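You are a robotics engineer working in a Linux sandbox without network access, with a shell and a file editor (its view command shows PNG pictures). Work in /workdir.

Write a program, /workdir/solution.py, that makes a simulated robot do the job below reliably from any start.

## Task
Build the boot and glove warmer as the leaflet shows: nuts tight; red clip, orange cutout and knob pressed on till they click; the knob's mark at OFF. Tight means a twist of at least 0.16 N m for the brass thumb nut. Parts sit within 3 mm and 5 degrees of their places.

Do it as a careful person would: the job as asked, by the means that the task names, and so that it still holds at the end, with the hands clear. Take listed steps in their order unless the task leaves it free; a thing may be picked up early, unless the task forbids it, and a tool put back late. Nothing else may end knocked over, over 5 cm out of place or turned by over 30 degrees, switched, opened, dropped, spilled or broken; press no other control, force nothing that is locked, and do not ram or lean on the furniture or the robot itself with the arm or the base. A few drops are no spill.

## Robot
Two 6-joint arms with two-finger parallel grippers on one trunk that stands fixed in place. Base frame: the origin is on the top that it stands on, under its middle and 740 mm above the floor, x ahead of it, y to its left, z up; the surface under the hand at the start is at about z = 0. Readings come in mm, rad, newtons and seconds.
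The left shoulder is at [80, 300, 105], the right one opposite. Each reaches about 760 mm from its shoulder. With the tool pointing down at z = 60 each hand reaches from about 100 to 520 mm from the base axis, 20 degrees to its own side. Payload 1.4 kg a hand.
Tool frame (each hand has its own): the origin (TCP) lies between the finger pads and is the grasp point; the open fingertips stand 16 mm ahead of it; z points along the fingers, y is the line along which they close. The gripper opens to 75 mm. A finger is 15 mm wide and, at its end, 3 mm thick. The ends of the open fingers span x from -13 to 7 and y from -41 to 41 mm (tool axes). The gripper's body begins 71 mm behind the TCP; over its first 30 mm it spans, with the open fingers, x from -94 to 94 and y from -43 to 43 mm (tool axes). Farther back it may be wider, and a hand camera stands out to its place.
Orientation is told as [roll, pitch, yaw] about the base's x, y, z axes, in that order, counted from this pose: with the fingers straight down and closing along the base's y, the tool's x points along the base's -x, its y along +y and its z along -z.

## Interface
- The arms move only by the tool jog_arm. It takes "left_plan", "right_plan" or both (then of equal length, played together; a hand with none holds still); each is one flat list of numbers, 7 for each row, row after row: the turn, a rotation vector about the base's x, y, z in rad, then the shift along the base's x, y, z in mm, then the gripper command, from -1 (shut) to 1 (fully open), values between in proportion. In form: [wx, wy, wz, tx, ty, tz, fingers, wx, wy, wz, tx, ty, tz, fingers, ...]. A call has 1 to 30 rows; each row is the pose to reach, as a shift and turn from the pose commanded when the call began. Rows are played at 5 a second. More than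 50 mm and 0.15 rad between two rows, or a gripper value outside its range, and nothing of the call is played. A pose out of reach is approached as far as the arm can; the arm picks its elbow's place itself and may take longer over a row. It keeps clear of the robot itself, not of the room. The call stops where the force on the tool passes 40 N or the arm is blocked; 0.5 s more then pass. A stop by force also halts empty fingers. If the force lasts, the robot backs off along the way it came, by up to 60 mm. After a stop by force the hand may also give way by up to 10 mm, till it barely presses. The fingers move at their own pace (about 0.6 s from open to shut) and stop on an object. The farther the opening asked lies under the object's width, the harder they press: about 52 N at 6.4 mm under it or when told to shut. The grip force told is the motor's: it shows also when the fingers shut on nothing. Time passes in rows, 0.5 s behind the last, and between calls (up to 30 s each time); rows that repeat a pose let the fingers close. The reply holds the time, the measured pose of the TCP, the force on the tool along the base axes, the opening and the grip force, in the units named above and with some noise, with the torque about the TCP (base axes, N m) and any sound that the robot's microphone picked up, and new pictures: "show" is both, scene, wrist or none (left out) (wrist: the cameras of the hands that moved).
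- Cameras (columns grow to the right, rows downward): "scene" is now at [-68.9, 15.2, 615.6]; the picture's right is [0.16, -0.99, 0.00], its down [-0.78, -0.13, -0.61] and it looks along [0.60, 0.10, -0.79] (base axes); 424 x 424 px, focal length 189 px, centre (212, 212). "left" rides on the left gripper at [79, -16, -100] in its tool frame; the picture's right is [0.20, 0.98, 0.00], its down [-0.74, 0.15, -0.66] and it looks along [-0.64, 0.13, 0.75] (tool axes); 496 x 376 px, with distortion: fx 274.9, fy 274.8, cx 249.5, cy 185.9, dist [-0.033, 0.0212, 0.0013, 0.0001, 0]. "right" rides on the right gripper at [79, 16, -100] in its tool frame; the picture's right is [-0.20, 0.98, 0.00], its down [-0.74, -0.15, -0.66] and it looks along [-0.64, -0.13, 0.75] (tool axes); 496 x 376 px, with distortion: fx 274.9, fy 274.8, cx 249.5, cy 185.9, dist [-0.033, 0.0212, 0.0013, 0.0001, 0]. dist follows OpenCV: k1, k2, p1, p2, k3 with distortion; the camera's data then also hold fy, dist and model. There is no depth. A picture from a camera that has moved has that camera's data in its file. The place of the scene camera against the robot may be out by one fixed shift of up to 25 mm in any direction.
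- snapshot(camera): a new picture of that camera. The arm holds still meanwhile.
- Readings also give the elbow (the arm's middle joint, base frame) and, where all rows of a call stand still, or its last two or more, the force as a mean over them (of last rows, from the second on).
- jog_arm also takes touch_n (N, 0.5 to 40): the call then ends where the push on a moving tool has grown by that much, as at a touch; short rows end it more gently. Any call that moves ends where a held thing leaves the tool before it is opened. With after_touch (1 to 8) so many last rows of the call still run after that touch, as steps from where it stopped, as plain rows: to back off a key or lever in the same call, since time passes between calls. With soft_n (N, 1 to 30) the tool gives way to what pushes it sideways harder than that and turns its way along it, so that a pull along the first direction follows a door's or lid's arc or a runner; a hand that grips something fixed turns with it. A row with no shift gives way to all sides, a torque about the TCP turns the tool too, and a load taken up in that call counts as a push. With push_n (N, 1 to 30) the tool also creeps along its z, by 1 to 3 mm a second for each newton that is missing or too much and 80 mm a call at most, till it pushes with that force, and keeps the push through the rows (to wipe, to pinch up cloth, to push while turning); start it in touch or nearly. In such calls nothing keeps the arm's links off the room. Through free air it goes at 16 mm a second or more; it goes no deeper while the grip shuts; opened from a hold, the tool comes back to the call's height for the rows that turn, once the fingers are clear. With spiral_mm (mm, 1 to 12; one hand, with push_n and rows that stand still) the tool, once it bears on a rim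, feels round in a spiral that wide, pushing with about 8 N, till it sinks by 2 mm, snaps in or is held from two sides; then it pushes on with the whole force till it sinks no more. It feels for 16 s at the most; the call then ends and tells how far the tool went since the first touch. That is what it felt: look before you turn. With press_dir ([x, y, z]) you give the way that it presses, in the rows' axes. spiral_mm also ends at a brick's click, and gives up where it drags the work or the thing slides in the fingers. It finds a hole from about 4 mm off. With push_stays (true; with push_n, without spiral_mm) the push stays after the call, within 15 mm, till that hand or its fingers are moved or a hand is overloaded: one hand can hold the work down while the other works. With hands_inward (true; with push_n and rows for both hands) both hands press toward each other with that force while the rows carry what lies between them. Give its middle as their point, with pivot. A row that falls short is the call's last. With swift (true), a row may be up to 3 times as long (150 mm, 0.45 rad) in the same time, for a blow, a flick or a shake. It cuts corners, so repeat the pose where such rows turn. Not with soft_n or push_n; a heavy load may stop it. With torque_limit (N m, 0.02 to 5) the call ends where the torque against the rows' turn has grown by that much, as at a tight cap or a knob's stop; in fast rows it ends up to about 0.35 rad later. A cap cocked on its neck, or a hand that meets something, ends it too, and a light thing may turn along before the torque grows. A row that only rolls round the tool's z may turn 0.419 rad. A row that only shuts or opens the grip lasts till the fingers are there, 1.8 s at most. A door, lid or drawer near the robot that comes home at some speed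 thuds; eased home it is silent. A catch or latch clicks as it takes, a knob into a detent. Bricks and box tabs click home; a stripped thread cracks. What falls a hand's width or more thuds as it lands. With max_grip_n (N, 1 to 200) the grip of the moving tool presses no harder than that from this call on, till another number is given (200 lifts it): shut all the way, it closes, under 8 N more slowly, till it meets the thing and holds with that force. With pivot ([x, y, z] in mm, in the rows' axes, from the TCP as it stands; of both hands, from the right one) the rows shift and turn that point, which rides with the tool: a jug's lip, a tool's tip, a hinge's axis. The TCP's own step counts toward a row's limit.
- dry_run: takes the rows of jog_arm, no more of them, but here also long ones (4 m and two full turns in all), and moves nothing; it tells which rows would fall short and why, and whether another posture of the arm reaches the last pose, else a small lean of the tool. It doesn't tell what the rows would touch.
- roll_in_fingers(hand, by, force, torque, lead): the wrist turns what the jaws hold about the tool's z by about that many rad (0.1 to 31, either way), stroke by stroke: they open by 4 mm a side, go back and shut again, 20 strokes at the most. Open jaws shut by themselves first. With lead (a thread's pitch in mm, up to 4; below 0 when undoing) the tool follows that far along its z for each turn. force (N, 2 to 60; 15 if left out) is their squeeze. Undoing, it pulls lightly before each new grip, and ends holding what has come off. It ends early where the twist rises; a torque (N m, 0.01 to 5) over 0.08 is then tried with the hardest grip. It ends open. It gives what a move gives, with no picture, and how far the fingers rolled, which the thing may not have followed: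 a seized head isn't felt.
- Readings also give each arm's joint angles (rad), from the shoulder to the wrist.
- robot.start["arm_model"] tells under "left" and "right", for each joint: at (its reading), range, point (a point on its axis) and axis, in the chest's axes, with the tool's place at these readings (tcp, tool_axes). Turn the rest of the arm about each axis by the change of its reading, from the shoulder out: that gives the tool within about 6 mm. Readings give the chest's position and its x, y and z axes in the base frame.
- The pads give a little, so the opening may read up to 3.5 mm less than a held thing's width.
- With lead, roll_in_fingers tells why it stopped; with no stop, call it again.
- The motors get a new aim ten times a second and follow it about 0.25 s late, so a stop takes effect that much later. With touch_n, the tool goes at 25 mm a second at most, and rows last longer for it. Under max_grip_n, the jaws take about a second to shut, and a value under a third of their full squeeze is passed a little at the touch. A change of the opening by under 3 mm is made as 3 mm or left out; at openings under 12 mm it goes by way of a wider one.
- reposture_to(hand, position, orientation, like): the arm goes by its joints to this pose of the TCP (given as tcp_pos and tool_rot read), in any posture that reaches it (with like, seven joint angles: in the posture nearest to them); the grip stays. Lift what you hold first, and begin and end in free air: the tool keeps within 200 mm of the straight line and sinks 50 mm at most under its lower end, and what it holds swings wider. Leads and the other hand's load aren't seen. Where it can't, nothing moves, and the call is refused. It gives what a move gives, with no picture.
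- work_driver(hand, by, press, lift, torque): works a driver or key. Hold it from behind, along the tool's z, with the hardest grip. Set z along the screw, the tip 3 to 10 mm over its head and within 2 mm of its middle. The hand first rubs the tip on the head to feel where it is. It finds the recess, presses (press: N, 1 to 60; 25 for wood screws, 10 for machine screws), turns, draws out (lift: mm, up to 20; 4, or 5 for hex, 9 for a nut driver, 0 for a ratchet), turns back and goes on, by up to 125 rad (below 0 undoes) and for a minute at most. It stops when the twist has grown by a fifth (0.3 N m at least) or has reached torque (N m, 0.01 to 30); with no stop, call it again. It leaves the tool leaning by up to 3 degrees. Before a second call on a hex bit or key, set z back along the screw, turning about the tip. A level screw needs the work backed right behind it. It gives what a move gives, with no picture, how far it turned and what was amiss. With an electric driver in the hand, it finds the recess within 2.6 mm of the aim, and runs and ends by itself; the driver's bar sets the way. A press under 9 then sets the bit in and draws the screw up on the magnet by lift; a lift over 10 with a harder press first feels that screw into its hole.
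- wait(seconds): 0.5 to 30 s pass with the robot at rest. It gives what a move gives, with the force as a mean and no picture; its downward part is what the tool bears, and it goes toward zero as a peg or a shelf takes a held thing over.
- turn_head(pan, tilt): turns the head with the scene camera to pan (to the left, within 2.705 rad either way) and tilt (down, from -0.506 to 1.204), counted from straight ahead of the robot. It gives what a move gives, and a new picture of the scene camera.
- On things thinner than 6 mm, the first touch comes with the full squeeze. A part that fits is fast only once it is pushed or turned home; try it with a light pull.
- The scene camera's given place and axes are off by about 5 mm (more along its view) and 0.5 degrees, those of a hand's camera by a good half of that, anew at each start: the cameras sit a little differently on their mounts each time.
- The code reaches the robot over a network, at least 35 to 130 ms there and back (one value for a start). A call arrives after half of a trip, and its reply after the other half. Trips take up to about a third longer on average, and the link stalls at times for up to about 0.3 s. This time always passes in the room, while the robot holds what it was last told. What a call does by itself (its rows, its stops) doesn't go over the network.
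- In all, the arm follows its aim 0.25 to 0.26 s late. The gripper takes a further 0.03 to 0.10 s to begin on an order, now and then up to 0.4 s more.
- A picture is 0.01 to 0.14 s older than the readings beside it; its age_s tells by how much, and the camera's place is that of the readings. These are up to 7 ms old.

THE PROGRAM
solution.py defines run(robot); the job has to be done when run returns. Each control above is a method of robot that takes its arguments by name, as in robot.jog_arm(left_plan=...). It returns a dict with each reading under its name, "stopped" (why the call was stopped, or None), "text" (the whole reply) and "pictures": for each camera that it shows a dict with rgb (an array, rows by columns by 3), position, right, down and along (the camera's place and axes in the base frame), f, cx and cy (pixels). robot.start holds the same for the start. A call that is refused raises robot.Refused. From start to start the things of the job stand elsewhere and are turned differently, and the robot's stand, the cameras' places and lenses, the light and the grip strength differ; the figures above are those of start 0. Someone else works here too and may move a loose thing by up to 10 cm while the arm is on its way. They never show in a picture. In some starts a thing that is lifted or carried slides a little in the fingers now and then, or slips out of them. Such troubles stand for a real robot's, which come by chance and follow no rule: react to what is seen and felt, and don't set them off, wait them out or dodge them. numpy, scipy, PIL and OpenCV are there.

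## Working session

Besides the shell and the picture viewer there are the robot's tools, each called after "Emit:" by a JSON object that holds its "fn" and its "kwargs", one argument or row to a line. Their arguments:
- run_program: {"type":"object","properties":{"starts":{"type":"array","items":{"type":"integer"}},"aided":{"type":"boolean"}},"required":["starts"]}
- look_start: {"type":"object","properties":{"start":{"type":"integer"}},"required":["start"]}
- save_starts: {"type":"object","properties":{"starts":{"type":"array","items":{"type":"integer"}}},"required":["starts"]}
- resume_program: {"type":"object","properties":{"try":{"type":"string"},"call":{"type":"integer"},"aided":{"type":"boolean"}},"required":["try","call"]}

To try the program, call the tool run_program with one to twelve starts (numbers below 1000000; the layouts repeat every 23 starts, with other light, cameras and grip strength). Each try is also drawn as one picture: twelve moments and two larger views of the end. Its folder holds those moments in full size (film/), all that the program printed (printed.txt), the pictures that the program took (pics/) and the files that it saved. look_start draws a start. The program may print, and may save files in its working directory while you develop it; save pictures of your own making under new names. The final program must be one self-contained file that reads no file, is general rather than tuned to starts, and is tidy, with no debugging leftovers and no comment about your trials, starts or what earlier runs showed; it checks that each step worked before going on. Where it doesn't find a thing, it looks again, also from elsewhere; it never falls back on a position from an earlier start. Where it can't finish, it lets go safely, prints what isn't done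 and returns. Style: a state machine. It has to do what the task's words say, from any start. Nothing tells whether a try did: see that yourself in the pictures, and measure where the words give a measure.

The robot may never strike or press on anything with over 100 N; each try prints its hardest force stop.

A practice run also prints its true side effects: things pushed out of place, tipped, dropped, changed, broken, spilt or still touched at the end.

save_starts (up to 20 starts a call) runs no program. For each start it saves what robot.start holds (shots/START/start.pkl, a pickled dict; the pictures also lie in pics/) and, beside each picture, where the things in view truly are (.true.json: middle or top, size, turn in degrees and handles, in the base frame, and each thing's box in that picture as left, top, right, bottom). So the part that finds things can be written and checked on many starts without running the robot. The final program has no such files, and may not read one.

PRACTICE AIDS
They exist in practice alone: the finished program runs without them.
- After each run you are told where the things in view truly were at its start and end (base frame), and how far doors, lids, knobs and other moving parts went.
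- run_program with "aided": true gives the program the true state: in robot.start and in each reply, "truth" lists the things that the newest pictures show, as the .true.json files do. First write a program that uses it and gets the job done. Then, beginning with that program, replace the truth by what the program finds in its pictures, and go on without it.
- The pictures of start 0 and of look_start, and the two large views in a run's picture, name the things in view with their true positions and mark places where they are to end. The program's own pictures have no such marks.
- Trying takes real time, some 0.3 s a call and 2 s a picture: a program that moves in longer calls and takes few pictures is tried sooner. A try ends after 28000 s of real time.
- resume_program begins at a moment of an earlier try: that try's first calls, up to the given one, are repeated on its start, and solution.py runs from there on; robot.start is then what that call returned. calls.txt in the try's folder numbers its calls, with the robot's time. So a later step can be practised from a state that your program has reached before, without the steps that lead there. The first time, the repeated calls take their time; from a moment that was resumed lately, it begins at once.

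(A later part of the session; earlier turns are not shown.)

```bash
cd /workdir && cat src/a_head.py src/a_hue.py src/b_solid.py src/c_models.py
```

```text
"""Builds the boot and glove warmer with two arms.

Units are mm, rad, N and s. A pose is a 4 x 4 matrix; most helpers also take stacks of them.
"""
import itertools
from collections import Counter
from dataclasses import dataclass, field
from functools import cache, cached_property, lru_cache

import cv2
import numpy as np
from scipy.sparse.csgraph import dijkstra
from scipy.spatial import ConvexHull
from scipy.spatial.transform import Rotation

X, Y, Z = np.eye(3)
HERE = np.eye(4)
rad = np.radians


# ---------------------------------------------------------------- poses

def norm(v):
    return np.linalg.norm(v, axis=-1)


def unit(v):
    return v / np.maximum(norm(v), 1e-9)[..., None]


def turn(rotvec):
    """Rotation matrices of rotation vectors."""
    rotvec = np.array(rotvec, float)
    return Rotation.from_rotvec(rotvec.reshape(-1, 3)).as_matrix().reshape(rotvec.shape + (3,))


def about(axis, angle):
    return turn(np.multiply.outer(angle, axis))


def rotvec_of(rot):
    return Rotation.from_matrix(np.array(rot).reshape(-1, 3, 3)).as_rotvec().reshape(rot.shape[:-1])


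def pose(place=(0, 0, 0), rot=np.eye(3)):
    place = np.asarray(place, float)
    out = np.zeros(np.broadcast_shapes(place.shape[:-1], rot.shape[:-2]) + (4, 4))
    out[..., :3, :3], out[..., :3, 3], out[..., 3, 3] = rot, place, 1
    return out


def at(T):
    return T[..., :3, 3]


def axes(T):
    return T[..., :3, :3]


def inv(T):
    back = np.swapaxes(axes(T), -1, -2)
    return pose(-(back @ at(T)[..., None])[..., 0], back)


def carry(T, points):
    """Points (n, 3) of a frame, in the frame that holds its pose."""
    return np.asarray(points, float) @ np.swapaxes(axes(T), -1, -2) + at(T)[..., None, :]


def shifted(T, shift):
    return pose(at(T) + shift, axes(T))


def nudged(T, step):
    """The pose turned about its own origin by step[:3] and shifted by step[3:], in the outer axes."""
    return pose(at(T) + step[..., 3:], turn(step[..., :3]) @ axes(T))


def gap(A, B):
    """The step that nudges A into B."""
    return np.concatenate([rotvec_of(axes(B) @ np.swapaxes(axes(A), -1, -2)), at(B) - at(A)], -1)


def planar_moves(reach, step, yaws):
    """A grid of nudges in the level plane."""
    spread = np.arange(-reach, reach + 1, step)
    return np.array(list(itertools.product([0], [0], rad(yaws), spread, spread, [0])))


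def aligning(a, b):
    """The smallest rotation that takes direction a to direction b."""
    axis = np.cross(a, b + 1e-7 * np.roll(a, 1) + 1e-7 * X)
    return about(unit(axis), np.arctan2(norm(axis), a @ b))


def heading(v):
    return np.arctan2(v[..., 1], v[..., 0])


def wrap(angle):
    return (angle + np.pi) % (2 * np.pi) - np.pi


# ---------------------------------------------------------------- arm kinematics

HANDS = ("left", "right")
SIDE = {"left": 1, "right": -1}
DOWN = np.diag([-1.0, 1.0, -1.0])
SHOULDER = np.array([20.0, 0, 105])
UPPER_ARM = np.array([0, 0, 264.0])
FOREARM = np.array([245.0, 0, 60])
WRIST = np.array([0, 0, -74.0])
HAND = np.array([-44.0, 0, -166.3])
JOINT_MIN = np.array([-2.5, -1.45, 0.34, -1.53, -1.45, -2.04])
JOINT_MAX = np.array([2.5, 2.0, 2.95, 1.53, 1.45, 2.04])


def base_of(hand):
    return np.array([60.0, 300 * SIDE[hand], 0])


def linkage(hand, q):
    """Tool pose, a point on each joint's axis and the axes. Joints count alike on both arms."""
    q = np.asarray(q, float)
    swing = about(Z, q[..., 0])
    upper = swing @ about(Y, q[..., 1])
    fore = upper @ about(Y, q[..., 2] - np.pi / 2)
    wrist = fore @ about(Y, q[..., 3] - np.pi / 2)
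    yawed = wrist @ about(X, q[..., 4])
    rolled = yawed @ about(Z, q[..., 5])
    root = np.broadcast_to(base_of(hand), q.shape[:-1] + (3,))
    shoulder = root + swing @ SHOULDER
    elbow = shoulder + upper @ UPPER_ARM
    bend = elbow + fore @ FOREARM
    centre = bend + wrist @ WRIST
    points = np.stack([root, shoulder, elbow, bend, centre, centre], -2)
    dirs = np.stack([swing @ Z, swing @ Y, swing @ Y, swing @ Y, wrist @ X, yawed @ Z], -2)
    return pose(centre + rolled @ HAND, rolled @ DOWN), points, dirs


def forward(hand, q):
    return linkage(hand, q)[0]


def jacobian(hand, q, point=None):
    """Turn and shift of a point that rides on the tool (default: the TCP), for each joint."""
    tool, points, dirs = linkage(hand, q)
    point = at(tool) if point is None else point
    return np.swapaxes(np.concatenate([dirs, np.cross(dirs, point[..., None, :] - points)], -1), -1, -2)


def inverse(hand, T):
    """Joint angles for tool poses; the elbow's angle is 0 where a pose is out of reach."""
    rolled = axes(T) @ DOWN
    centre = at(T) - rolled @ HAND - base_of(hand)
    swing = heading(centre)
    rest = about(Z, -swing) @ rolled
    pitch = np.arctan2(rest[..., 0, 2], rest[..., 2, 2])
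    out = norm(centre[..., :2]) - WRIST[2] * np.sin(pitch) - SHOULDER[0]
    up = centre[..., 2] - WRIST[2] * np.cos(pitch) - SHOULDER[2]
    a, b = norm(UPPER_ARM), norm(FOREARM)
    cosine = (out ** 2 + up ** 2 - a * a - b * b) / (2 * a * b)
    bent = np.arccos(np.clip(cosine, -1, 1))
    shoulder = np.arctan2(out, up) - np.arctan2(b * np.sin(bent), a + b * np.cos(bent))
    elbow = bent + np.arctan2(FOREARM[2], FOREARM[0])
    return np.stack([swing, shoulder, np.where(cosine < 1, elbow, 0), wrap(pitch + np.pi - shoulder - elbow),
                     -np.arcsin(np.clip(rest[..., 1, 2], -1, 1)), np.arctan2(rest[..., 1, 0], rest[..., 1, 1])], -1)


def weight_torque(hand, q):
    """The torque (N m) that the arm's own weight puts on each joint."""
    tool, points, dirs = linkage(hand, q)
    middles = (points[..., 1:4, :] + points[..., 2:5, :]) / 2
    masses = np.concatenate([middles, carry(tool, [[-44, 0, -131], [-25, 0, -85]])], -2)
    weights = np.array([1.47, 0.98, 0.47, 0.4, 0.75]) * 9.81e-3 * (np.arange(1, 6) >= np.arange(6)[:, None])
    levers = np.einsum("jm,...mk->...jk", weights, masses) - weights.sum(1)[:, None] * points
    return (np.cross(levers, -Z) * dirs).sum(-1)


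# ---------------------------------------------------------------- colours

# Each colour, lit and shaded: mean and spread of its brightness, redness and warmth (logs, against the table's wood).
PAINTS = {
    "wood": [(0, 0, 0, 0.1, 0.03, 0.035), (-0.3, 0.03, 0.02, 0.15, 0.04, 0.05)],
    "board": [(-0.61, 0.2, -0.05, 0.13, 0.035, 0.035), (-0.95, 0.2, -0.04, 0.2, 0.05, 0.06)],
    "white": [(0.2, -0.1, -0.16, 0.15, 0.03, 0.03), (-0.25, -0.06, -0.14, 0.25, 0.04, 0.04)],
    "black": [(-0.75, -0.16, -0.25, 0.18, 0.07, 0.06), (-1.4, -0.02, -0.15, 0.28, 0.12, 0.09)],
    "blue": [(-0.45, -0.55, -0.7, 0.2, 0.14, 0.09), (-1.1, -0.55, -0.72, 0.3, 0.17, 0.13)],
    "yellow": [(-0.3, 0.07, 0.9, 0.18, 0.04, 0.25), (-0.85, 0.13, 1.1, 0.25, 0.06, 0.3)],
    "orange": [(-0.22, 0.38, 0.4, 0.15, 0.06, 0.15), (-0.75, 0.55, 0.75, 0.25, 0.08, 0.2)],
    "red": [(-0.5, 0.65, -0.2, 0.2, 0.18, 0.07), (-1.3, 0.95, -0.12, 0.3, 0.25, 0.1)],
    "green": [(-0.35, -0.6, 0.27, 0.15, 0.15, 0.08), (-0.85, -0.48, 0.33, 0.25, 0.2, 0.14)],
    "copper": [(-0.4, 0.19, 0.07, 0.13, 0.05, 0.04), (-1.1, 0.34, 0.23, 0.2, 0.06, 0.09),
               (-0.3, 0.13, -0.04, 0.1, 0.025, 0.03)],
    "brass": [(-0.36, -0.05, 0.28, 0.28, 0.1, 0.08), (-1.1, 0.26, 0.55, 0.35, 0.12, 0.22)]}
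COLOURS = [*PAINTS, "silver", "any"]
TONES = np.array([[1 / 3, 1, 0], [1 / 3, -1, 1], [1 / 3, 0, -1]], np.float32)
WOOD_TONE = np.array([5.2, 0.09, 0.16])


def agreement():
    """How much a pixel speaks for a surface: by the colours of the surface, the pixel and what lies behind.

    A pixel that what lies behind explains just as well is left out (NaN).
    """
    index = COLOURS.index
    table = np.eye(len(COLOURS)) * 1.3 - 0.3
    table[index("any")] = 0.6
    table[:, :2] = -1
    for surface, pixels, worth in (
            ("white", ["black"], 0), ("black", ["white", "board"], -0.2), ("copper", ["board", "wood"], -0.4),
            ("brass", ["copper", "yellow"], 0.4), ("yellow", ["brass"], 0.4), ("green", ["brass", "white"], 0.3),
            ("blue", ["black"], 0), ("silver", COLOURS, -0.05), ("silver", ["orange"], -1),
            ("silver", ["white", "black", "copper", "blue"], 0.8)):
        table[index(surface), [index(pixel) for pixel in pixels]] = worth
    table = np.repeat(table[..., None], len(COLOURS), 2)
    for behind in range(2, len(COLOURS)):
        explained = (table[behind, :, 0] >= 0) & (np.arange(len(COLOURS)) >= 2)
        table[:, explained, behind] = np.nan
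    table[:, :, index("any")] = np.nan
    return table


AGREEMENT = agreement()


# ---------------------------------------------------------------- solid models

class Box:
    """A box along the axes of its solid, with rounded edges."""

    def __init__(self, xs, ys, zs, colour="any", fillet=0.0, drawn=True, solid=True):
        self.lo, self.hi = np.sort(np.array([xs, ys, zs], float)).T
        self.colour, self.fillet, self.drawn, self.solid = colour, fillet, drawn, solid

    def distance(self, points):
        d = np.abs(points - (self.lo + self.hi) / 2) - (self.hi - self.lo) / 2
        return norm(np.maximum(d, 0)) + np.minimum(d.max(-1), 0)

    def entry(self, start, ray, inset=0.0):
        """How far along its ray each start enters the box; infinite where it misses."""
        inset = np.minimum(inset, (self.hi - self.lo) / 2)
        a, b = (self.lo + inset - start) / ray, (self.hi - inset - start) / ray
        near = np.maximum(np.minimum(a, b).max(-1), 0)
        return np.where(near < np.maximum(a, b).min(-1), near, np.inf)

    def rims(self, spacing):
        """Points on the edges, with the normals of the two faces that meet there."""
        size = self.hi - self.lo
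        for k in np.flatnonzero(size > 4):
            count = max(1, int((size[k] - 3) / spacing))
            along = self.lo[k] + 1.5 + (size[k] - 3) * (np.arange(count) + 0.5) / count
            i, j = (k + 1) % 3, (k + 2) % 3
            for u, v in itertools.product((-1, 1), repeat=2):
                points = np.tile(np.where(u * np.eye(3)[i] + v * np.eye(3)[j] > 0, self.hi, self.lo), (count, 1))
                points[:, k] = along
                yield points, u * np.eye(3)[i], v * np.eye(3)[j], self.fillet

    def flanks(self, eye, spacing):
        return ()

    def skin(self, spacing):
        """Points spread over the faces, their normals and the area of each."""
        size = self.hi - self.lo
        for k, side in itertools.product(range(3), (0, 1)):
            counts = np.where(np.arange(3) == k, 1, np.ceil(size / spacing)).astype(int)
            shares = (np.indices(counts).reshape(3, -1).T + 0.5) / counts
            shares[:, k] = side
            yield self.lo + shares * size, (2 * side - 1) * np.eye(3)[k], size.prod() / size[k] / len(shares)


class Tube:
    """An upright cylinder, hollow if it has a bore. Its top may be rounded more than its foot."""

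    def __init__(self, radius, zs, colour="any", bore=0.0, xy=(0, 0), fillet=0.0, dome=None, drawn=True, solid=True):
        self.radius, self.bore, self.xy = radius, bore, np.array(xy, float)
        self.lo, self.hi = np.r_[self.xy - radius, zs[0]], np.r_[self.xy + radius, zs[1]]
        self.colour, self.fillet, self.drawn, self.solid = colour, fillet, drawn, solid
        self.dome = fillet if dome is None else dome

    def distance(self, points):
        r = norm(points[..., :2] - self.xy)
        across = np.maximum(r - self.radius, self.bore - r if self.bore else -np.inf)
        along = np.maximum(self.lo[2] - points[..., 2], points[..., 2] - self.hi[2])
        return np.hypot(np.maximum(across, 0), np.maximum(along, 0)) + np.minimum(np.maximum(across, along), 0)

    def entry(self, start, ray, inset=0.0):
        offset, flat = start[..., :2] - self.xy, ray[..., :2]
        square = (flat ** 2).sum(-1)
        nearest = -(offset * flat).sum(-1) / square

        def chord(radius):
            half = np.sqrt(np.maximum(nearest ** 2 - ((offset ** 2).sum(-1) - radius ** 2) / square, 0))
            return nearest - half, nearest + half

        top = self.hi[2] - inset - (0.75 * self.dome if self.dome > 3 else 0)
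        a, b = (self.lo[2] + inset - start[..., 2]) / ray[..., 2], (top - start[..., 2]) / ray[..., 2]
        first, last = chord(self.radius - inset)
        near, far = np.maximum(np.maximum(np.minimum(a, b), first), 0), np.minimum(np.maximum(a, b), last)
        if self.bore:
            first, last = chord(self.bore + inset)
            near = np.where((near >= first) & (near < last), last, near)
        return np.where(near < far, near, np.inf)

    def rims(self, spacing):
        for radius, outward in ((self.radius, 1), (self.bore, -1)):
            if radius:
                count = 4 * max(3, int(np.pi / 2 * radius / spacing))
                radial = about(Z, (np.arange(count) + 0.5) * 2 * np.pi / count) @ X
                for z, up in ((self.lo[2], -Z), (self.hi[2], Z)):
                    fillet = 0 if outward < 0 else self.dome if up[2] > 0 else self.fillet
                    yield np.r_[self.xy, z] + radius * radial, outward * radial, up, fillet

    def flanks(self, eye, spacing):
        """Points and normals on the two straight outlines, as seen from the eye."""
        toward = eye[:2] - self.xy
        low, high = self.lo[2] + self.fillet, self.hi[2] - self.dome
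        count = max(1, round((high - low) / spacing))
        for side in (-1, 1):
            normal = about(Z, heading(toward) + side * np.arccos(min(1, self.radius / norm(toward)))) @ X
            heights = low + (high - low) * (np.arange(count) + 0.5) / count
            yield np.r_[self.xy, 0] + self.radius * normal + np.outer(heights, Z), np.tile(normal, (count, 1))

    def skin(self, spacing):
        """Points spread over the outside, their normals and the area of each."""
        def spread(low, high):
            marks = np.linspace(low, high, int(np.ceil((high - low) / spacing)) + 1)
            return list(zip((marks[1:] + marks[:-1]) / 2, np.diff(marks)))

        dome = self.dome if self.dome > 3 else 0
        low, high = self.lo[2], self.hi[2]
        profile = [(self.radius, z, 1, 0, width) for z, width in spread(low, high - dome)]
        profile += [(r, low, 0, -1, width) for r, width in spread(self.bore, self.radius)]
        profile += [(r, high, 0, 1, width) for r, width in spread(self.bore, self.radius - dome)]
        for arc, width in spread(0, dome * np.pi / 2):
            out, up = np.cos(arc / dome), np.sin(arc / dome)
            profile.append((self.radius - dome * (1 - out), high - dome * (1 - up), out, up, width))
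        for r, z, out, up, width in profile:
            arcs, lengths = np.transpose(spread(0, 2 * np.pi * r))
            radial = about(Z, arcs / r) @ X
            yield np.r_[self.xy, z] + r * radial, out * radial + up * Z, width * lengths[0]


class Solid:
    """A rigid union of boxes and tubes. A piece that isn't solid is a marking or a hole on another."""

    def __init__(self, *pieces, spacing=2.5):
< truncated lines 348-405 >
..."""Points, tangents and outward normals of the edges that show from the eye."""
        points, n1, n2, fillet = np.split(self.rims, [3, 6, 9], 1)
        core = points - fillet * (n1 + n2)
        sight = unit(eye - core)
        a, b = (n1 * sight).sum(1, keepdims=True), (n2 * sight).sum(1, keepdims=True)
        outline = a * b < 0
        normals = unit(np.where(outline, np.abs(b) * n1 + np.abs(a) * n2, n1 + n2))
        tangents = np.where(outline & (fillet > 3), np.cross(normals, sight), np.cross(n1, n2))
        keep = (outline | (a > 0) & (fillet < 3))[:, 0]
        found = [((core + fillet * normals)[keep], tangents[keep], normals[keep])]
        for piece in self.bulk:
            for points, normals in piece.flanks(eye, self.spacing) if piece.drawn else ():
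                found.append((points, np.tile(Z, (len(points), 1)), normals))
        points, tangents, normals = (np.vstack(column) for column in zip(*found))
        seen = ~self.hides(points + 0.05 * normals, eye)
        return points[seen], tangents[seen], normals[seen]


class Hull:
    """The convex hull of some points. It only hides things and gets in their way."""
    colour, fillet, drawn, solid = "any", 0.0, False, True

    def __init__(self, points):
        self.points = np.array(points, float)
        self.lo, self.hi = self.points.min(0), self.points.max(0)
        self.planes = np.unique(ConvexHull(self.points).equations.round(6), axis=0)

    def distance(self, points):
        return (points @ self.planes[:, :3].T + self.planes[:, 3]).max(-1)

    def entry(self, start, ray, inset=0.0):
        rate = ray @ self.planes[:, :3].T
        crossing = -(start @ self.planes[:, :3].T + self.planes[:, 3] + inset) / rate
        near = np.maximum(np.where(rate < 0, crossing, 0).max(-1), 0)
        return np.where(near < np.where(rate > 0, crossing, np.inf).min(-1), near, np.inf)


class Balls:
    """Balls that get in the way of things."""
    solid = True

    def __init__(self, centres, radii):
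        self.centres, self.radii = centres, radii
        self.lo, self.hi = (centres - radii[:, None]).min(0), (centres + radii[:, None]).max(0)

    def distance(self, points):
        return (norm(points[..., None, :] - self.centres) - self.radii).min(-1)


# ---------------------------------------------------------------- the fixtures, in the frame of the case's middle

BOARD_TOP = 6.0
FLOOR, RIM, CONSOLE_TOP, GUIDE_TOP, STUD_TOP = 12.0, 66.0, 36.0, 28.0, 88.0
SPINDLE, SOCKET, SHAFT = (0, 62), (54, 5), (-110, 0)
STUDS = ((0, 108), (0, -108))
HEATER_SLOT, DUST_SLOT, CHARCOAL_SLOT = (5, 12.6), (-36, 6.6), (-72, 8.6)
TABLE, WITHIN_REACH = np.array([[-410, -605], [380, 605]]), np.array([[-380, -605], [300, 605]])


def case_solid():
    pieces = [Box((-130, -80), (-65, 65), (BOARD_TOP, CONSOLE_TOP), "white", fillet=1.0),
              Box((-127, -82), (-60, 60), (CONSOLE_TOP - 0.01, CONSOLE_TOP), "black", solid=False),
              Box((-76, 76), (-126, 126), (BOARD_TOP, FLOOR), "silver", drawn=False),
              Tube(14, (FLOOR, 22), xy=SPINDLE), Tube(3, (22, 56), xy=SPINDLE),
              Tube(11.5, (FLOOR, 22), bore=8.5, xy=SOCKET), Tube(3, (CONSOLE_TOP, 46), xy=SHAFT)]
    for s in (-1, 1):
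        pieces += [Box((76 * s, 80 * s), (-120, 120), (BOARD_TOP, RIM), "white", fillet=1.0),
                   Box((-70, 70), (126 * s, 130 * s), (BOARD_TOP, RIM), "white", fillet=1.0)]
        pieces += [Tube(10, (BOARD_TOP, RIM), "white", xy=(70 * s, 120 * t), drawn=False) for t in (-1, 1)]
        for y, half in (HEATER_SLOT, DUST_SLOT, CHARCOAL_SLOT):
            pieces.append(Box((28.6 * s, 31.6 * s), (y - half - 3, y + half + 3), (FLOOR, GUIDE_TOP), "white"))
            pieces += [Box((12.4 * s, 28.6 * s), (y + half * t, y + (half + 3) * t), (FLOOR, GUIDE_TOP), "white")
                       for t in (-1, 1)]
    for stud in STUDS:
        pieces += [Tube(7, (FLOOR, RIM), xy=stud), Tube(4, (RIM, STUD_TOP), xy=stud)]
    return Solid(*pieces, spacing=3.0)


CASE = case_solid()
BULK = Solid(Box((-80, 80), (-130, 130), (0, RIM)))
BOARD = Solid(Box((-155, 155), (-425, 425), (0, BOARD_TOP), "board"), spacing=8.0)
PEGS = Solid(*[Tube(radius, (BOARD_TOP, 22), "black", xy=(120, y), fillet=1.0)
               for y, radius in ((180, 9.3), (250, 9.3), (320, 12.3), (390, 12.3))])

# The leaflet leans back on its stand; its frame lies under the middle of its lower edge.
LEANING = pose((0, 0, 6), about(Y, rad(30)))
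SHEET = Solid(Box((0, 3), (-210, 210), (0, 297), "white"), spacing=10.0)
LEAFLET = Solid(Hull([(x, y, z) for y in (-213, 213) for x, z in ((-5, 0), (-3, 8), (147, 267), (190, 0))]))
LEAFLET_PLACE = pose((174, 0, 0))

# The head's post and the arms' feet, in the base frame.
TRUNK = Solid(Tube(48, (0, 30)), Box((-110, 25), (-30, 30), (0, 700)),
              *[piece for side in (-1, 1) for piece in (Box((22, 96), (198 * side, 402 * side), (0, 22)),
                                                        Tube(58, (0, 140), xy=(60, 300 * side)))])


# ---------------------------------------------------------------- the hand

# A finger in sections: tool z, front and back along tool x, thickness.
FINGER = np.array([[16.5, 6.5, -6, 2.8], [-12, 6.5, -25, 6.6], [-48, 7, -58, 23], [-64, 8.5, -94, 24]])
WIDEST = 75.0


def hand_solid(opening):
    pieces = [Hull(list(itertools.product((8.5, -94), (-62, 62), (-63, -100))))]
    for side, k in itertools.product((-1, 1), range(len(FINGER) - 1)):
        pieces.append(Hull([(x, side * (opening / 2 + y), z) for z, front, back, thick in FINGER[k:k + 2]
                            for x in (front, back) for y in (0, thick)]))
    return Solid(*pieces)


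@cache
def hand_balls(hand, opening):
    """Rows of centre and radius that fill the hand, in the tool's frame."""
    balls = []
    for z in (15, 11, 7, 2, -3, -9, -15, -22, -30, -39, -49, -58):
        front, back, thick = (np.interp(-z, -FINGER[:, 0], column) for column in FINGER.T[1:])
        count = int((front - back - thick) / max(4.5, 0.7 * thick)) + 2
        balls += [(x, side * (opening + thick) / 2, z, thick / 2) for side in (-1, 1)
                  for x in np.linspace(back + thick / 2, front - thick / 2, count)]
    half = max(46, opening / 2 + 24)
    balls += [(x, y, -82, 19) for x in (-76, -54, -32, -10) for y in np.linspace(18 - half, half - 18, 4)]
    balls += [(x, y, z, 4) for x in (-91, 6) for y in np.linspace(3 - half, half - 3, 5) for z in (-67, -97)]
    lens, side = np.array([79, -16 * SIDE[hand], -100]), SIDE[hand]
    sides = np.array([[0.2 * side, 0.98, 0], [-0.74, 0.15 * side, -0.66], [-0.64, 0.13 * side, 0.75]])
    balls += [(*(lens + np.array(corner) @ sides), 9)
              for corner in itertools.product((-15, 0, 15), (-15, 0, 15), (-5, -19))]
    balls += [(-44, 0, -122, 44), (-44, 0, -166, 50), (10, -6 * side, -118, 26), (48, -12 * side, -120, 26)]
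    return np.array(balls)


def arm_balls(hand, q, opening, load=None):
    """Centres (..., n, 3) and radii of the balls that fill an arm, its hand and a load (balls in the tool's frame)."""
    tool, joints, _ = linkage(hand, q)
    riding = hand_balls(hand, round(opening))
    riding = riding if load is None else np.vstack([riding, load])
    shares = np.array([[0.4, 0.6, 0, 0], [0, 1, 0, 0], [0, 0.75, 0.25, 0], [0, 0.5, 0.5, 0], [0, 0.25, 0.75, 0],
                       [0, 0, 1, 0]])
    centres = np.concatenate([shares @ joints[..., 1:5, :], carry(tool, riding[:, :3])], -2)
    return centres, np.r_[[50, 70, 60, 55, 50, 48], riding[:, 3]]


# ---------------------------------------------------------------- the parts, each upright on its own origin

UPRIGHT, UPSIDE_DOWN, ON_ITS_SIDE, ON_ITS_END = np.eye(3), about(X, np.pi), about(X, np.pi / 2), about(Y, np.pi / 2)
ALL_ROUND = about(Z, rad(np.arange(0, 360, 15)))
HALF_TURNS = np.array([np.eye(3), about(Z, np.pi), about(X, np.pi), about(Y, np.pi)])


class Kind:
    """A kind of part: its solid, the turns that leave it alike, the ways it can lie and be held.

    A hold is a direction of closing (a turn about the part's z), a width, heights on the part's axis and depths
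    in the fingers. The grasps come as an array of tool poses: one row for each way of holding, with its alike copies.
    """

    def __init__(self, name, solid, alike, rests, holds, pitches=np.arange(-135, 136, 7.5)):
        self.name, self.solid, self.rests, self.holds, self.pitches = name, solid, rests, holds, pitches
        self.colour = solid.pieces[0].colour
        self.middle = (solid.lo + solid.hi) / 2
        self.size = solid.hi - solid.lo
        self.round = isinstance(solid.pieces[0], Tube)
        self.alike = pose(self.middle - alike @ self.middle, alike)

    @cached_property
    def grasps(self):
        """Tool poses in the part's frame, widths and costs."""
        rows = []
        for yaw, width, heights, depths in self.holds:
            for height, depth, pitch in itertools.product(heights, depths, rad(self.pitches)):
                rot = about(Z, yaw) @ about(Y, pitch) @ DOWN
                tool = pose(height * Z - rot @ (-1.5, 0, depth), rot)
                balls = hand_balls("left", round(width + 8))
                if (self.solid.distance(carry(tool, balls[:, :3])) - balls[:, 3]).min() > 2:
                    rows.append((self.alike @ tool, width, 0.03 * depth + 0.1 * heights.index(height)))
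        return tuple(np.array(column) for column in zip(*rows))

    def likest(self, T, wanted):
        """Of the poses that look like T, the nearest to the wanted one."""
        if len(self.alike) >= len(ALL_ROUND):
            copies = T @ self.alike[::len(ALL_ROUND)]
            copies = np.array([pose(at(T), aligning(axes(wanted) @ Z, axes(T) @ Z) @ axes(wanted)) for T in copies])
        else:
            copies = T @ self.alike
        return copies[norm(gap(wanted, copies)[:, :3]).argmin()]

    def middle_of(self, T):
        return carry(T, [self.middle])[..., 0, :]


def block(name, colour, thickness, height, face):
    solid = Solid(Box((-28, 28), (-thickness / 2, thickness / 2), (0, height), colour, fillet=1.0),
                  Box((-24.5, 24.5), (-thickness / 2 - 0.02, thickness / 2 + 0.02), (3.5, height - 3.5), face,
                      drawn=False, solid=False))
    holds = [(0, thickness, [height - 12, height - 6], [6]),
             (np.pi / 2, 56, [height - 12, height / 2], [6, 11, 14, 16])]
    return Kind(name, solid, HALF_TURNS, (UPRIGHT, ON_ITS_SIDE, ON_ITS_END), holds)


def pipe(name, radius, length):
    solid = Solid(Tube(radius, (0, length), "white", bore=radius - 3, fillet=1.0), spacing=3.0)
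    holds = [(0, 2 * radius, [length - 14, length - 35, length / 2], [2, 10])]
    return Kind(name, solid, np.concatenate([ALL_ROUND, ALL_ROUND @ UPSIDE_DOWN]), (UPRIGHT, ON_ITS_SIDE), holds)


def nozzle(name, colour, radius):
    solid = Solid(Tube(radius, (0, 52), colour, fillet=0.5, dome=radius - 1.5),
                  Tube(radius - 3.5, (-0.02, 0), solid=False))
    return Kind(name, solid, ALL_ROUND, (UPRIGHT, ON_ITS_SIDE), [(0, 2 * radius, [27, 18], [2, 9])])


EVERY_WAY = (UPRIGHT, ON_ITS_SIDE, UPSIDE_DOWN)
CUTOUT = Kind("orange cutout", Solid(Tube(8, (0, 30), "orange", fillet=0.5, dome=1.5),
                                     Tube(8.02, (1, 9), "silver", solid=False), spacing=1.5),
              ALL_ROUND, EVERY_WAY, [(0, 16, [22, 26, 15], [8, 11, 13])])
FAN = Kind("fan wheel", Solid(Tube(28, (26.5, 28), "white", bore=20), Tube(28, (0, 1.5), "white"),
                              Tube(8.7, (1.5, 28), "white", bore=3.7), Tube(27, (1.5, 26.5), bore=21, drawn=False)),
           ALL_ROUND, EVERY_WAY, [(0, 56, [16, 21], [6, 11])])
HEATER = block("heater", "copper", 24, 40, "silver")
CLIP = Kind("red clip", Solid(Tube(8, (0, 12), "red", fillet=1.0), Tube(3, (-0.02, 0), "black", solid=False),
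                              spacing=1.5),
            ALL_ROUND, EVERY_WAY, [(0, 16, [7, 9], [11, 13])])
DUST_FILTER = block("dust filter", "green", 12, 46, "white")
CHARCOAL_FILTER = block("charcoal filter", "black", 16, 46, "black")
DECK_TOP = RIM + 6
LONG_SOCKETS, SHORT_SOCKETS = ((42, 52), (42, -52)), ((-42, 52), (-42, -52))
DECK = Kind("deck", Solid(Box((-80, 80), (-130, 130), (0, 6), "black"),
                          Box((-7, 7), (-22, 22), (6, 32), "black", fillet=2.5, drawn=False),
                          *[Tube(20, (6, 26), "blue", bore=16.5, xy=xy, fillet=0.5) for xy in LONG_SOCKETS],
                          *[Tube(17, (6, 26), "yellow", bore=13.5, xy=xy, fillet=0.5) for xy in SHORT_SOCKETS],
                          *[Tube(4.7, (5.99, 6), xy=xy, solid=False) for xy in STUDS], spacing=3.5),
            HALF_TURNS[:1], (UPRIGHT,), [(yaw, 14, [21], [6]) for yaw in (np.pi / 2, -np.pi / 2)],
            np.arange(-45, 46, 7.5))
KNOB = Kind("knob", Solid(Tube(13.8, (0, 19), "white", fillet=0.5), Tube(3, (-0.02, 0), "black", solid=False),
                          Box((1.5, 13), (-1.3, 1.3), (18.99, 19.02), "red", solid=False), spacing=2.0),
            HALF_TURNS[:1], EVERY_WAY, [(yaw, 28, [11], [10]) for yaw in rad(np.arange(0, 360, 15))],
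            np.arange(-135, 136, 15))
NUT = Kind("thumb nut", Solid(Tube(14.8, (5, 16), "brass", bore=4.2, fillet=0.5), Tube(10, (0, 5), "brass", bore=4.2),
                              spacing=2.0),
           ALL_ROUND, EVERY_WAY, [(0, 30, [10], [10, 13])])
SHORT_PIPE, LONG_PIPE = pipe("short pipe", 13, 90), pipe("long pipe", 16, 150)
YELLOW_NOZZLE, BLUE_NOZZLE = nozzle("yellow nozzle", "yellow", 17), nozzle("blue nozzle", "blue", 20)


@dataclass(eq=False)
class Step:
    """A part to fit: its seat in the case's frame, how deep it goes in, the push that takes it home and the kind
    of part that takes it, where that isn't the case."""
    kind: Kind
    seat: np.ndarray
    depth: float
    push: float
    onto: Kind = None

    @property
    def clicks(self):
        return self.kind in (CUTOUT, CLIP, KNOB)


NOZZLE_DEPTH = 20.0
STEPS = [Step(CUTOUT, pose((*SOCKET, FLOOR)), 10, 28),
         Step(FAN, pose((*SPINDLE, 22)), 34, 8),
         Step(HEATER, pose((0, HEATER_SLOT[0], FLOOR)), 16, 8),
         Step(CLIP, pose((*SPINDLE, 50)), 6, 28),
         Step(DUST_FILTER, pose((0, DUST_SLOT[0], FLOOR)), 16, 8),
         Step(CHARCOAL_FILTER, pose((0, CHARCOAL_SLOT[0], FLOOR)), 16, 8),
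         Step(DECK, pose((0, 0, RIM)), 22, 5),
         Step(KNOB, pose((*SHAFT, CONSOLE_TOP)), 10, 28),
         *[Step(NUT, pose((*xy, DECK_TOP)), 18, 3) for xy in STUDS],
         *[Step(SHORT_PIPE, pose((*xy, DECK_TOP)), 20, 20, DECK) for xy in SHORT_SOCKETS],
         *[Step(LONG_PIPE, pose((*xy, DECK_TOP)), 20, 20, DECK) for xy in LONG_SOCKETS],
         *[Step(YELLOW_NOZZLE, pose((*xy, DECK_TOP + 90 - NOZZLE_DEPTH)), NOZZLE_DEPTH, 20, SHORT_PIPE)
           for xy in SHORT_SOCKETS],
         *[Step(BLUE_NOZZLE, pose((*xy, DECK_TOP + 150 - NOZZLE_DEPTH)), NOZZLE_DEPTH, 20, LONG_PIPE)
           for xy in LONG_SOCKETS]]
KIT = Counter(step.kind for step in STEPS)
```

```bash
cd /workdir && sed -n 118,190p src/b_solid.py; cat src/d_view.py
```

```text
class Solid:
    """A rigid union of boxes and tubes. A piece that isn't solid is a marking or a hole on another."""

    def __init__(self, *pieces, spacing=2.5):
        self.pieces, self.spacing = pieces, spacing
        self.bulk = [piece for piece in pieces if piece.solid]
        self.lo = np.min([piece.lo for piece in pieces], 0)
        self.hi = np.max([piece.hi for piece in pieces], 0)
        self.corners = np.array(list(itertools.product(*zip(self.lo, self.hi))))

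    def distance(self, points):
        return np.min([piece.distance(points) for piece in self.bulk], 0)

    def hides(self, points, eye, slack=0.1):
        """Which points the solid hides from the eye (both in its own frame)."""
        ray = eye - points + 1e-7
        return np.any([piece.entry(points, ray, slack + 0.45 * piece.fillet) < 1 for piece in self.bulk], 0)

    @cached_property
    def balls(self):
        """Rows of centre and radius along the solid's outside, to keep it clear of things."""
        spacing = np.clip(norm(self.hi - self.lo) / 10, 6, 16)
        points = [points for piece in self.bulk for found in (piece.rims(spacing), piece.skin(1.5 * spacing))
                  for points, *_ in found]
        points = np.vstack(points)
        return np.c_[points, np.zeros(len(points))]

    @cached_property
    def dots(self):
        """Points spread over the outside, with their normals, their colours and the area that each stands for."""
        size = self.hi - self.lo
        spacing = min(np.sqrt(size @ np.roll(size, 1) / 90), 15)
        found = []
        for piece in self.bulk:
            own = np.vstack([np.c_[points, np.broadcast_to(normals, points.shape), np.full(len(points), area)]
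                             for points, normals, area in piece.skin(spacing)])
            for other in self.bulk:
                own = own[(other.distance(own[:, :3] + 0.3 * own[:, 3:6]) > 0) | (other is piece)]
            found.append(own)
        found = np.vstack(found)
        colours = np.zeros(len(found), int)
        for piece in self.pieces:
            colours[piece.distance(found[:, :3]) < 0.01] = COLOURS.index(piece.colour)
        return found[:, :3], found[:, 3:6], colours, found[:, 6]

    @cached_property
    def rims(self):
        rows = []
        for piece in self.pieces:
            for points, n1, n2, fillet in piece.rims(self.spacing) if piece.drawn else ():
                n1, n2 = np.broadcast_to(n1, points.shape), np.broadcast_to(n2, points.shape)
                around = points + 0.5 * np.array([n1 - n2, n2 - n1, n1 + n2])
                filled = np.zeros(around.shape[:2], bool)
                for other in self.bulk if piece.solid else ():
                    if other.colour == piece.colour:
                        filled |= other.distance(around) < 0
                flush = filled.sum(0) % 2 == 1
                rows.append(np.c_[points, n1, n2, np.full(len(points), fillet)][~flush])
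        return np.vstack(rows)

    def edges(self, eye):
        """Points, tangents and outward normals of the edges that show from the eye."""
        points, n1, n2, fillet = np.split(self.rims, [3, 6, 9], 1)
        core = points - fillet * (n1 + n2)
        sight = unit(eye - core)
        a, b = (n1 * sight).sum(1, keepdims=True), (n2 * sight).sum(1, keepdims=True)
        outline = a * b < 0
        normals = unit(np.where(outline, np.abs(b) * n1 + np.abs(a) * n2, n1 + n2))
        tangents = np.where(outline & (fillet > 3), np.cross(normals, sight), np.cross(n1, n2))
        keep = (outline | (a > 0) & (fillet < 3))[:, 0]
        found = [((core + fillet * normals)[keep], tangents[keep], normals[keep])]


# ---------------------------------------------------------------- pictures and edge fitting

def camera_of(picture):
    """The pose of a picture's camera as the robot reads it."""
    u, _, vt = np.linalg.svd(np.array([picture["right"], picture["down"], picture["along"]], float).T)
    return pose(picture["position"], u @ vt)


class View:
    """A picture with the pose of its camera; for a hand's camera also the hand and its joint angles."""

    def __init__(self, picture, camera, hand=None, q=None, drift=None, tool=None, opening=0.0):
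        self.rgb, self.camera, self.hand, self.q, self.drift = picture["rgb"], camera, hand, q, drift
        self.focal = np.array([picture["f"], picture.get("fy", picture["f"])], float)
        self.centre = np.array([picture["cx"], picture["cy"]], float)
        self.lens = np.array(picture.get("dist", np.zeros(5)), float)
        self.size = np.array(self.rgb.shape[1::-1])
        self.opening, self.fingers = opening, None if tool is None else hand_solid(opening)
        self.tool_in_camera = None if tool is None else inv(camera) @ tool
        self.sighting = None

    @property
    def eye(self):
        return at(self.camera)

    @property
    def tool(self):
        return self.camera @ self.tool_in_camera

    def project(self, points):
        """Pixels of points; those behind the camera or far to its side land outside the picture."""
        local = (points - self.eye) @ axes(self.camera)
        flat = local[..., :2] / np.maximum(local[..., 2:], np.maximum(norm(local[..., :2])[..., None] / 3, 1e-3))
        x, y, r2 = flat[..., 0], flat[..., 1], (flat ** 2).sum(-1)
        k1, k2, p1, p2, k3 = self.lens
        skew = np.stack([2 * p1 * x * y + p2 * (r2 + 2 * x * x), p1 * (r2 + 2 * y * y) + 2 * p2 * x * y], -1)
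        return (flat * (1 + r2 * (k1 + r2 * (k2 + r2 * k3)))[..., None] + skew) * self.focal + self.centre

    def rays(self, pixels):
        pixels = np.asarray(pixels, float)
        flat = cv2.undistortPoints(((pixels - self.centre) / self.focal).reshape(-1, 1, 2), np.eye(3), self.lens)
        return unit(np.c_[flat[:, 0], np.ones(len(flat))] @ axes(self.camera).T).reshape(pixels.shape[:-1] + (3,))

    def on_plane(self, pixels, height):
        rays = self.rays(pixels)
        return self.eye + rays * (height - self.eye[2]) / np.minimum(rays[..., 2:], -1e-3)

    def framed(self, pixels, border=3):
        return ((pixels > border) & (pixels < self.size - 1 - border)).all(-1)

    def shows(self, points, others=()):
        """Which points are in the picture and hidden neither by the hand nor by the other (solid, pose) pairs."""
        seen = self.framed(self.project(points))
        for solid, T, slack in [(s, T, 0.1) for s, T in others] + (
                [(self.fingers, self.tool, -1.0)] if self.fingers else []):
            if seen.any():
                back = inv(T)
                seen[seen] = ~solid.hides(carry(back, points[seen]), carry(back, [self.eye])[0], slack)
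        return seen

    @property
    def grid(self):
        """The middles of the picture's blocks of 2 x 2 pixels."""
        return 2.0 * np.dstack(np.indices(self.size[::-1] // 2)[::-1]) + 0.5

    @cached_property
    def open_to_view(self):
        """For each block, whether it is well clear of the hand."""
        back, rays = inv(self.tool), self.rays(self.grid[::2, ::2])
        hidden = self.fingers.hides(carry(back, self.eye + 400 * rays.reshape(-1, 3)), carry(back, [self.eye])[0], -3.0)
        return ~hidden.reshape(rays.shape[:2]).repeat(2, 0).repeat(2, 1)

    @property
    @lru_cache(6)
    def slopes(self):
        smooth = cv2.GaussianBlur(self.rgb.astype(np.float32), (0, 0), 0.6)
        return cv2.Scharr(smooth, -1, 1, 0, scale=1 / 32), cv2.Scharr(smooth, -1, 0, 1, scale=1 / 32)

    @cached_property
    def grain(self):
        """The slope that mere noise has in this picture."""
        return max(0.8, float(np.median(np.sqrt((self.slopes[0][::4, ::4] ** 2).mean(-1)))))

    @property
    @lru_cache(1)
    def edge_maps(self):
        """Blurred edge strength for each of eight directions."""
        maps = []
        for angle in np.arange(8) * np.pi / 8:
            across = np.sqrt(((self.slopes[0] * np.cos(angle) + self.slopes[1] * np.sin(angle)) ** 2).mean(-1))
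            along = np.sqrt(((self.slopes[1] * np.cos(angle) - self.slopes[0] * np.sin(angle)) ** 2).mean(-1))
            strength = np.clip((across - along - self.grain) / (4 * self.grain), 0, 1).astype(np.float32)
            maps.append(cv2.GaussianBlur(strength, (0, 0), 2.0) - cv2.GaussianBlur(strength, (0, 0), 9.0))
        return np.array(maps)

    def edge_samples(self, solid, T, others=()):
        """Points, pixels and picture normals of a solid's visible edges, and each pixel's rate across its edge."""
        points, tangents, _ = solid.edges(carry(inv(T), [self.eye])[0])
        points, tangents = carry(T, points), tangents @ axes(T).T
        seen = self.shows(points, others)
        points, tangents = points[seen], tangents[seen]
        pixels = self.project(points)
        rates = (self.project(points[:, None] + 0.01 * np.eye(3)) - pixels[:, None]) * 100
        along = unit(np.einsum("nk,nkj->nj", tangents, rates))
        normals = np.c_[-along[:, 1], along[:, 0]]
        return points, pixels, normals, np.einsum("nkj,nj->nk", rates, normals)

    def outline(self, things, T, others=()):
        """The edge samples of (solid, pose) pairs that share the frame T."""
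        placed = [(solid, T @ local) for solid, local in things]
        found = [self.edge_samples(*thing, [*others, *placed[:k], *placed[k + 1:]]) for k, thing in enumerate(placed)]
        return [np.vstack(column) for column in zip(*found)]

    def edge_scores(self, pixels, normals):
        """How well sets of edge samples lie on the picture's edges."""
        bins = np.round(heading(normals) * 8 / np.pi).astype(int) % 8
        spots = np.clip(pixels + 0.5, 0, self.size - 1).astype(int)
        return (self.edge_maps[bins, spots[..., 1], spots[..., 0]] * self.framed(pixels, 0)).mean(-1)

    def edge_peaks(self, pixels, normals, reach):
        """Offsets and weights of the three strongest edges across each sample."""
        steps = np.arange(-reach - 0.5, reach + 0.6, 0.5)
        grid = (pixels[:, None] + normals[:, None] * steps[:, None]).astype(np.float32)
        slope = sum(cv2.remap(s, grid[..., 0], grid[..., 1], cv2.INTER_CUBIC) * normals[:, k, None, None]
                    for k, s in enumerate(self.slopes))
        slope = np.sqrt((slope ** 2).mean(-1))
        before, here, after = slope[:, :-2], slope[:, 1:-1], slope[:, 2:]
        peaks = np.where((here > before) & (here >= after), here, 0)
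        offsets = steps[1:-1] + 0.25 * (before - after) / np.minimum(before - 2 * here + after, -1e-6)
        best = np.argsort(-peaks, 1)[:, :3]
        peaks, offsets = np.take_along_axis(peaks, best, 1), np.take_along_axis(offsets, best, 1)
        weights = np.clip((peaks / self.grain - 1.5) / 4, 0, 1) * np.sqrt(peaks / np.maximum(peaks[:, :1], 1e-6))
        return np.where(peaks > 0, offsets, 0), weights


@dataclass
class Fit:
    T: np.ndarray
    info: np.ndarray      # what the pictures tell about a nudge of T
    support: float        # share of the edge samples that lie on an edge of the picture
    count: int


def fit_edges(views, things, T, info, others=(), reaches=(4, 2, 1.5), start=None):
    """Fits the frame that some (solid, pose) pairs share to the edges in the views.

    T is the expected pose and info the inverse covariance of its nudge. The search begins at start, or at T.
    """
    current = T if start is None else start
    seen, support, count = np.zeros((6, 6)), 0.0, 0
    for reach in reaches:
        rows, offsets, weights = [], [], []
        for view in views:
            points, pixels, normals, rates = view.outline(things, current, others)
            if len(points):
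                offset, weight = view.edge_peaks(pixels, normals, reach)
                rows.append(np.c_[np.cross(points - at(current), rates), rates])
                offsets.append(offset)
                weights.append(weight)
        if not rows:
            return Fit(current, np.zeros((6, 6)), 0.0, 0)
        rows, offsets, weights = np.vstack(rows), np.vstack(offsets), np.vstack(weights)
        step, so_far = np.zeros(6), gap(T, current)
        for spread in np.geomspace(reach / 2, max(0.45, reach / 6), 6):
            misses = offsets - (rows @ step)[:, None]
            likely = weights * np.exp(-0.5 * (misses / spread) ** 2)
            share = likely / (likely.sum(1, keepdims=True) + 0.25)
            seen = rows.T @ (rows * share.sum(1, keepdims=True))
            step = np.linalg.solve(seen + info, rows.T @ (share * offsets).sum(1) - info @ so_far)
        current = nudged(current, step)
        misses = offsets - (rows @ step)[:, None]
        support, count = float((weights * np.exp(-0.5 * (misses / 0.7) ** 2)).max(1).mean()), len(rows)
    return Fit(current, seen, support, count)


def certainty(turns, shifts, rot=np.eye(3)):
    """Inverse covariance of a nudge from its standard deviations (degrees, mm) along the axes rot."""
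    both = np.kron(np.eye(2), rot)
    return both @ np.diag(np.r_[rad(np.broadcast_to(turns, 3)), np.broadcast_to(shifts, 3)] ** -2.0) @ both.T


def lever(arm):
    """Turns a nudge about one point into the same nudge about a point that lies arm further."""
    out = np.eye(6)
    out[3:, :3] = np.cross(np.eye(3), arm).T
    return out


def best_starts(view, things, T, poses, others=(), count=3):
    """Of some poses near T, a few unlike ones in which the things' edges fall best on the picture's."""
    points, _, normals, _ = view.outline(things, T, others)
    if len(points) < 10:
        return []
    pick = np.linspace(0, len(points) - 1, min(len(points), 150)).astype(int)
    points, normals = carry(inv(T), points[pick]), normals[pick]
    scores = np.concatenate([view.edge_scores(view.project(carry(some, points)), normals)
                             for some in np.array_split(poses, len(poses) // 1000 + 1)])
    poses = poses[np.argsort(-scores)[:100]]
    pixels, starts = view.project(carry(poses, points)), []
    while len(poses) and len(starts) < count:
        starts.append(poses[0])
        unlike = norm(pixels - pixels[0]).mean(1) > 3.5
        poses, pixels = poses[unlike], pixels[unlike]
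    return starts


def scan_camera(view, things, span):
    """Camera poses, turned by up to span pixels, from which the fixtures' edges fall best on the picture's."""
    _, pixels, normals, _ = view.outline(things, HERE)
    if len(pixels) < 60:
        return []
    pick = np.linspace(0, len(pixels) - 1, min(len(pixels), 350)).astype(int)
    pans = np.stack(np.meshgrid(*[np.arange(-span, span + 1, 3.0)] * 2), -1).reshape(-1, 2) / view.focal
    flat, ranked = (pixels[pick] - view.centre) / view.focal, []
    for roll, zoom in itertools.product(rad([-4, -2, 0, 2, 4]), (0.94, 1, 1.06)):
        rots = turn(np.c_[pans[:, 1], -pans[:, 0], np.full(len(pans), roll)])
        local = np.c_[flat.mean(0) + (flat - flat.mean(0)) * zoom, np.ones(len(flat))] @ rots
        scores = view.edge_scores(local[..., :2] / local[..., 2:] * view.focal + view.centre, normals[pick])
        ranked.append((scores.max(), pose(view.eye / zoom, axes(view.camera) @ rots[scores.argmax()])))
    return [camera for _, camera in sorted(ranked, key=lambda entry: -entry[0])[:5]]


# ---------------------------------------------------------------- self-calibration

class Calibration:
    """Where the tools and cameras truly are in the board's frame, learnt from the pictures of the case and board.

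    For each arm: the joints' zero errors, their give under the arm's weight, their play, the camera's mount and
    the arm's footing. The last three unknowns are the board's heading and place in the base frame.
    """
    ARM_MEAN = np.r_[np.zeros(6), [0, 8e-4, 0.001, 0.005, 0.008, 0], [0.0025, 2e-4, 0, 6e-4, 8e-4, 8e-4], np.zeros(6),
                     [0, -0.015, 0, 0, 0, 0]]
    ARM_SPREAD = np.r_[[0.01, 0.01, 0.012, 0.04, 0.03, 0.03], [1e-6, 3e-4, 3e-4, 0.002, 0.002, 1e-6],
                       [7e-4, 3e-4, 3e-4, 5e-4, 5e-4, 5e-4], [0.005] * 3, [2.0] * 3, [0.01, 0.01, 1e-6, 7, 7, 3]]
    UNMODELLED = np.diag(np.r_[rad([0.08] * 3), [0.35] * 3] ** 2)

    def __init__(self, mounts, board):
        self.mounts, self.sightings = mounts, []
        self.prior = np.r_[self.ARM_MEAN, self.ARM_MEAN, heading(axes(board) @ X), at(board)[:2]]
        self.spread = np.r_[self.ARM_SPREAD, self.ARM_SPREAD, 0.03, 20, 20]
        self.values, self.covariance = self.prior.copy(), np.diag(self.spread ** 2)

    def _own(self, hand, values):
        start = 30 * HANDS.index(hand)
        return np.split((self.values if values is None else values)[..., start:start + 30], 5, -1)

    def base(self, values=None):
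        """The robot's base frame."""
        values = self.values if values is None else values
        return inv(pose(values[..., -2:] @ np.eye(2, 3), about(Z, values[..., -3])))

    def footing(self, hand, values=None):
        """The frame in which an arm's kinematics hold."""
        return self.base(values) @ nudged(pose(base_of(hand)), self._own(hand, values)[4]) @ pose(-base_of(hand))

    def bend(self, hand, q, drift=0.0, values=None):
        """What to add to read joint angles to get the true ones; drift is the way that each last moved."""
        zero, give, play = self._own(hand, values)[:3]
        return zero + give * weight_torque(hand, q) - play * drift

    def mount(self, hand, values=None):
        error = self._own(hand, values)[3]
        return self.mounts[hand] @ pose(error[..., 3:], turn(error[..., :3]))

    def tool(self, hand, q, drift=0.0, values=None):
        return self.footing(hand, values) @ forward(hand, q + self.bend(hand, q, drift, values))

    def camera(self, hand, q, drift=0.0, values=None):
        return self.tool(hand, q, drift, values) @ self.mount(hand, values)

    def _rates(self, hand, q, drift):
        """The cameras' poses, and how their nudges follow the unknowns."""
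        steps = 1e-3 * self.spread
        seen = self.camera(hand, q, drift, (self.values + np.r_[np.zeros((1, len(steps))), np.diag(steps)])[:, None])
        return seen[0], np.moveaxis(gap(seen[:1], seen[1:]), 0, -1) / steps

    def doubt(self, view):
        """Covariance of the nudge of the view's camera."""
        rates = self._rates(view.hand, view.q[None], view.drift[None])[1][0]
        return rates @ self.covariance @ rates.T + self.UNMODELLED

    def slack(self, view):
        """By how many pixels things may lie off where the view expects them."""
        doubt = self.doubt(view)
        return view.focal[0] * np.sqrt(np.trace(doubt[:3, :3]) + np.trace(doubt[3:, 3:]) / 300 ** 2)

    def sight(self, view, things, others=()):
        """Finds the view's camera from (solid, pose) pairs in the board's frame. Gives a Fit of the camera."""
        expected, slack, to_board = view.camera, self.slack(view), lever(-view.eye)
        info = np.linalg.inv(4 * to_board @ self.doubt(view) @ to_board.T)
        starts = scan_camera(view, things, min(66, 3 * np.ceil(slack))) if slack > 4 else [expected]
        fits = []
        for start in starts:
            moved = expected @ inv(start)
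            fits.append(fit_edges([view], things, HERE, info, [(s, moved @ T) for s, T in others],
                                  (7, 4, 2.5, 1.5) if slack > 4 else (4, 2, 1.5), moved))
        if not fits:
            return Fit(expected, np.zeros((6, 6)), 0.0, 0)
        best = max(fits, key=lambda fit: fit.support)
        return Fit(inv(best.T) @ expected, to_board.T @ best.info @ to_board, best.support, best.count)

    def learn(self, view, fit):
        """Adds a sighting and solves for the unknowns again."""
        info = np.linalg.inv(np.linalg.inv(fit.info / 4 + 1e-6 * np.eye(6)) + self.UNMODELLED)
        self.sightings.append((view.hand, view.q, view.drift, fit.T, info))
        for _ in range(2 if len(self.sightings) < 20 else 1):
            normal, pull = np.diag(self.spread ** -2), (self.prior - self.values) / self.spread ** 2
            for hand in HANDS:
                own = [sighting[1:] for sighting in self.sightings if sighting[0] == hand]
                if own:
                    q, drift, seen, info = (np.array(column) for column in zip(*own))
                    expected, rates = self._rates(hand, q, drift)
                    miss = gap(expected, seen)
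                    trust = info / (1 + np.einsum("ni,nij,nj->n", miss, info, miss) / 40)[:, None, None] ** 0.5
                    weighted = np.einsum("nik,nij->nkj", rates, trust)
                    normal = normal + np.einsum("nkj,njl->kl", weighted, rates)
                    pull = pull + np.einsum("nkj,nj->k", weighted, miss)
            self.covariance = np.linalg.inv(normal)
            self.values = self.values + self.covariance @ pull
```

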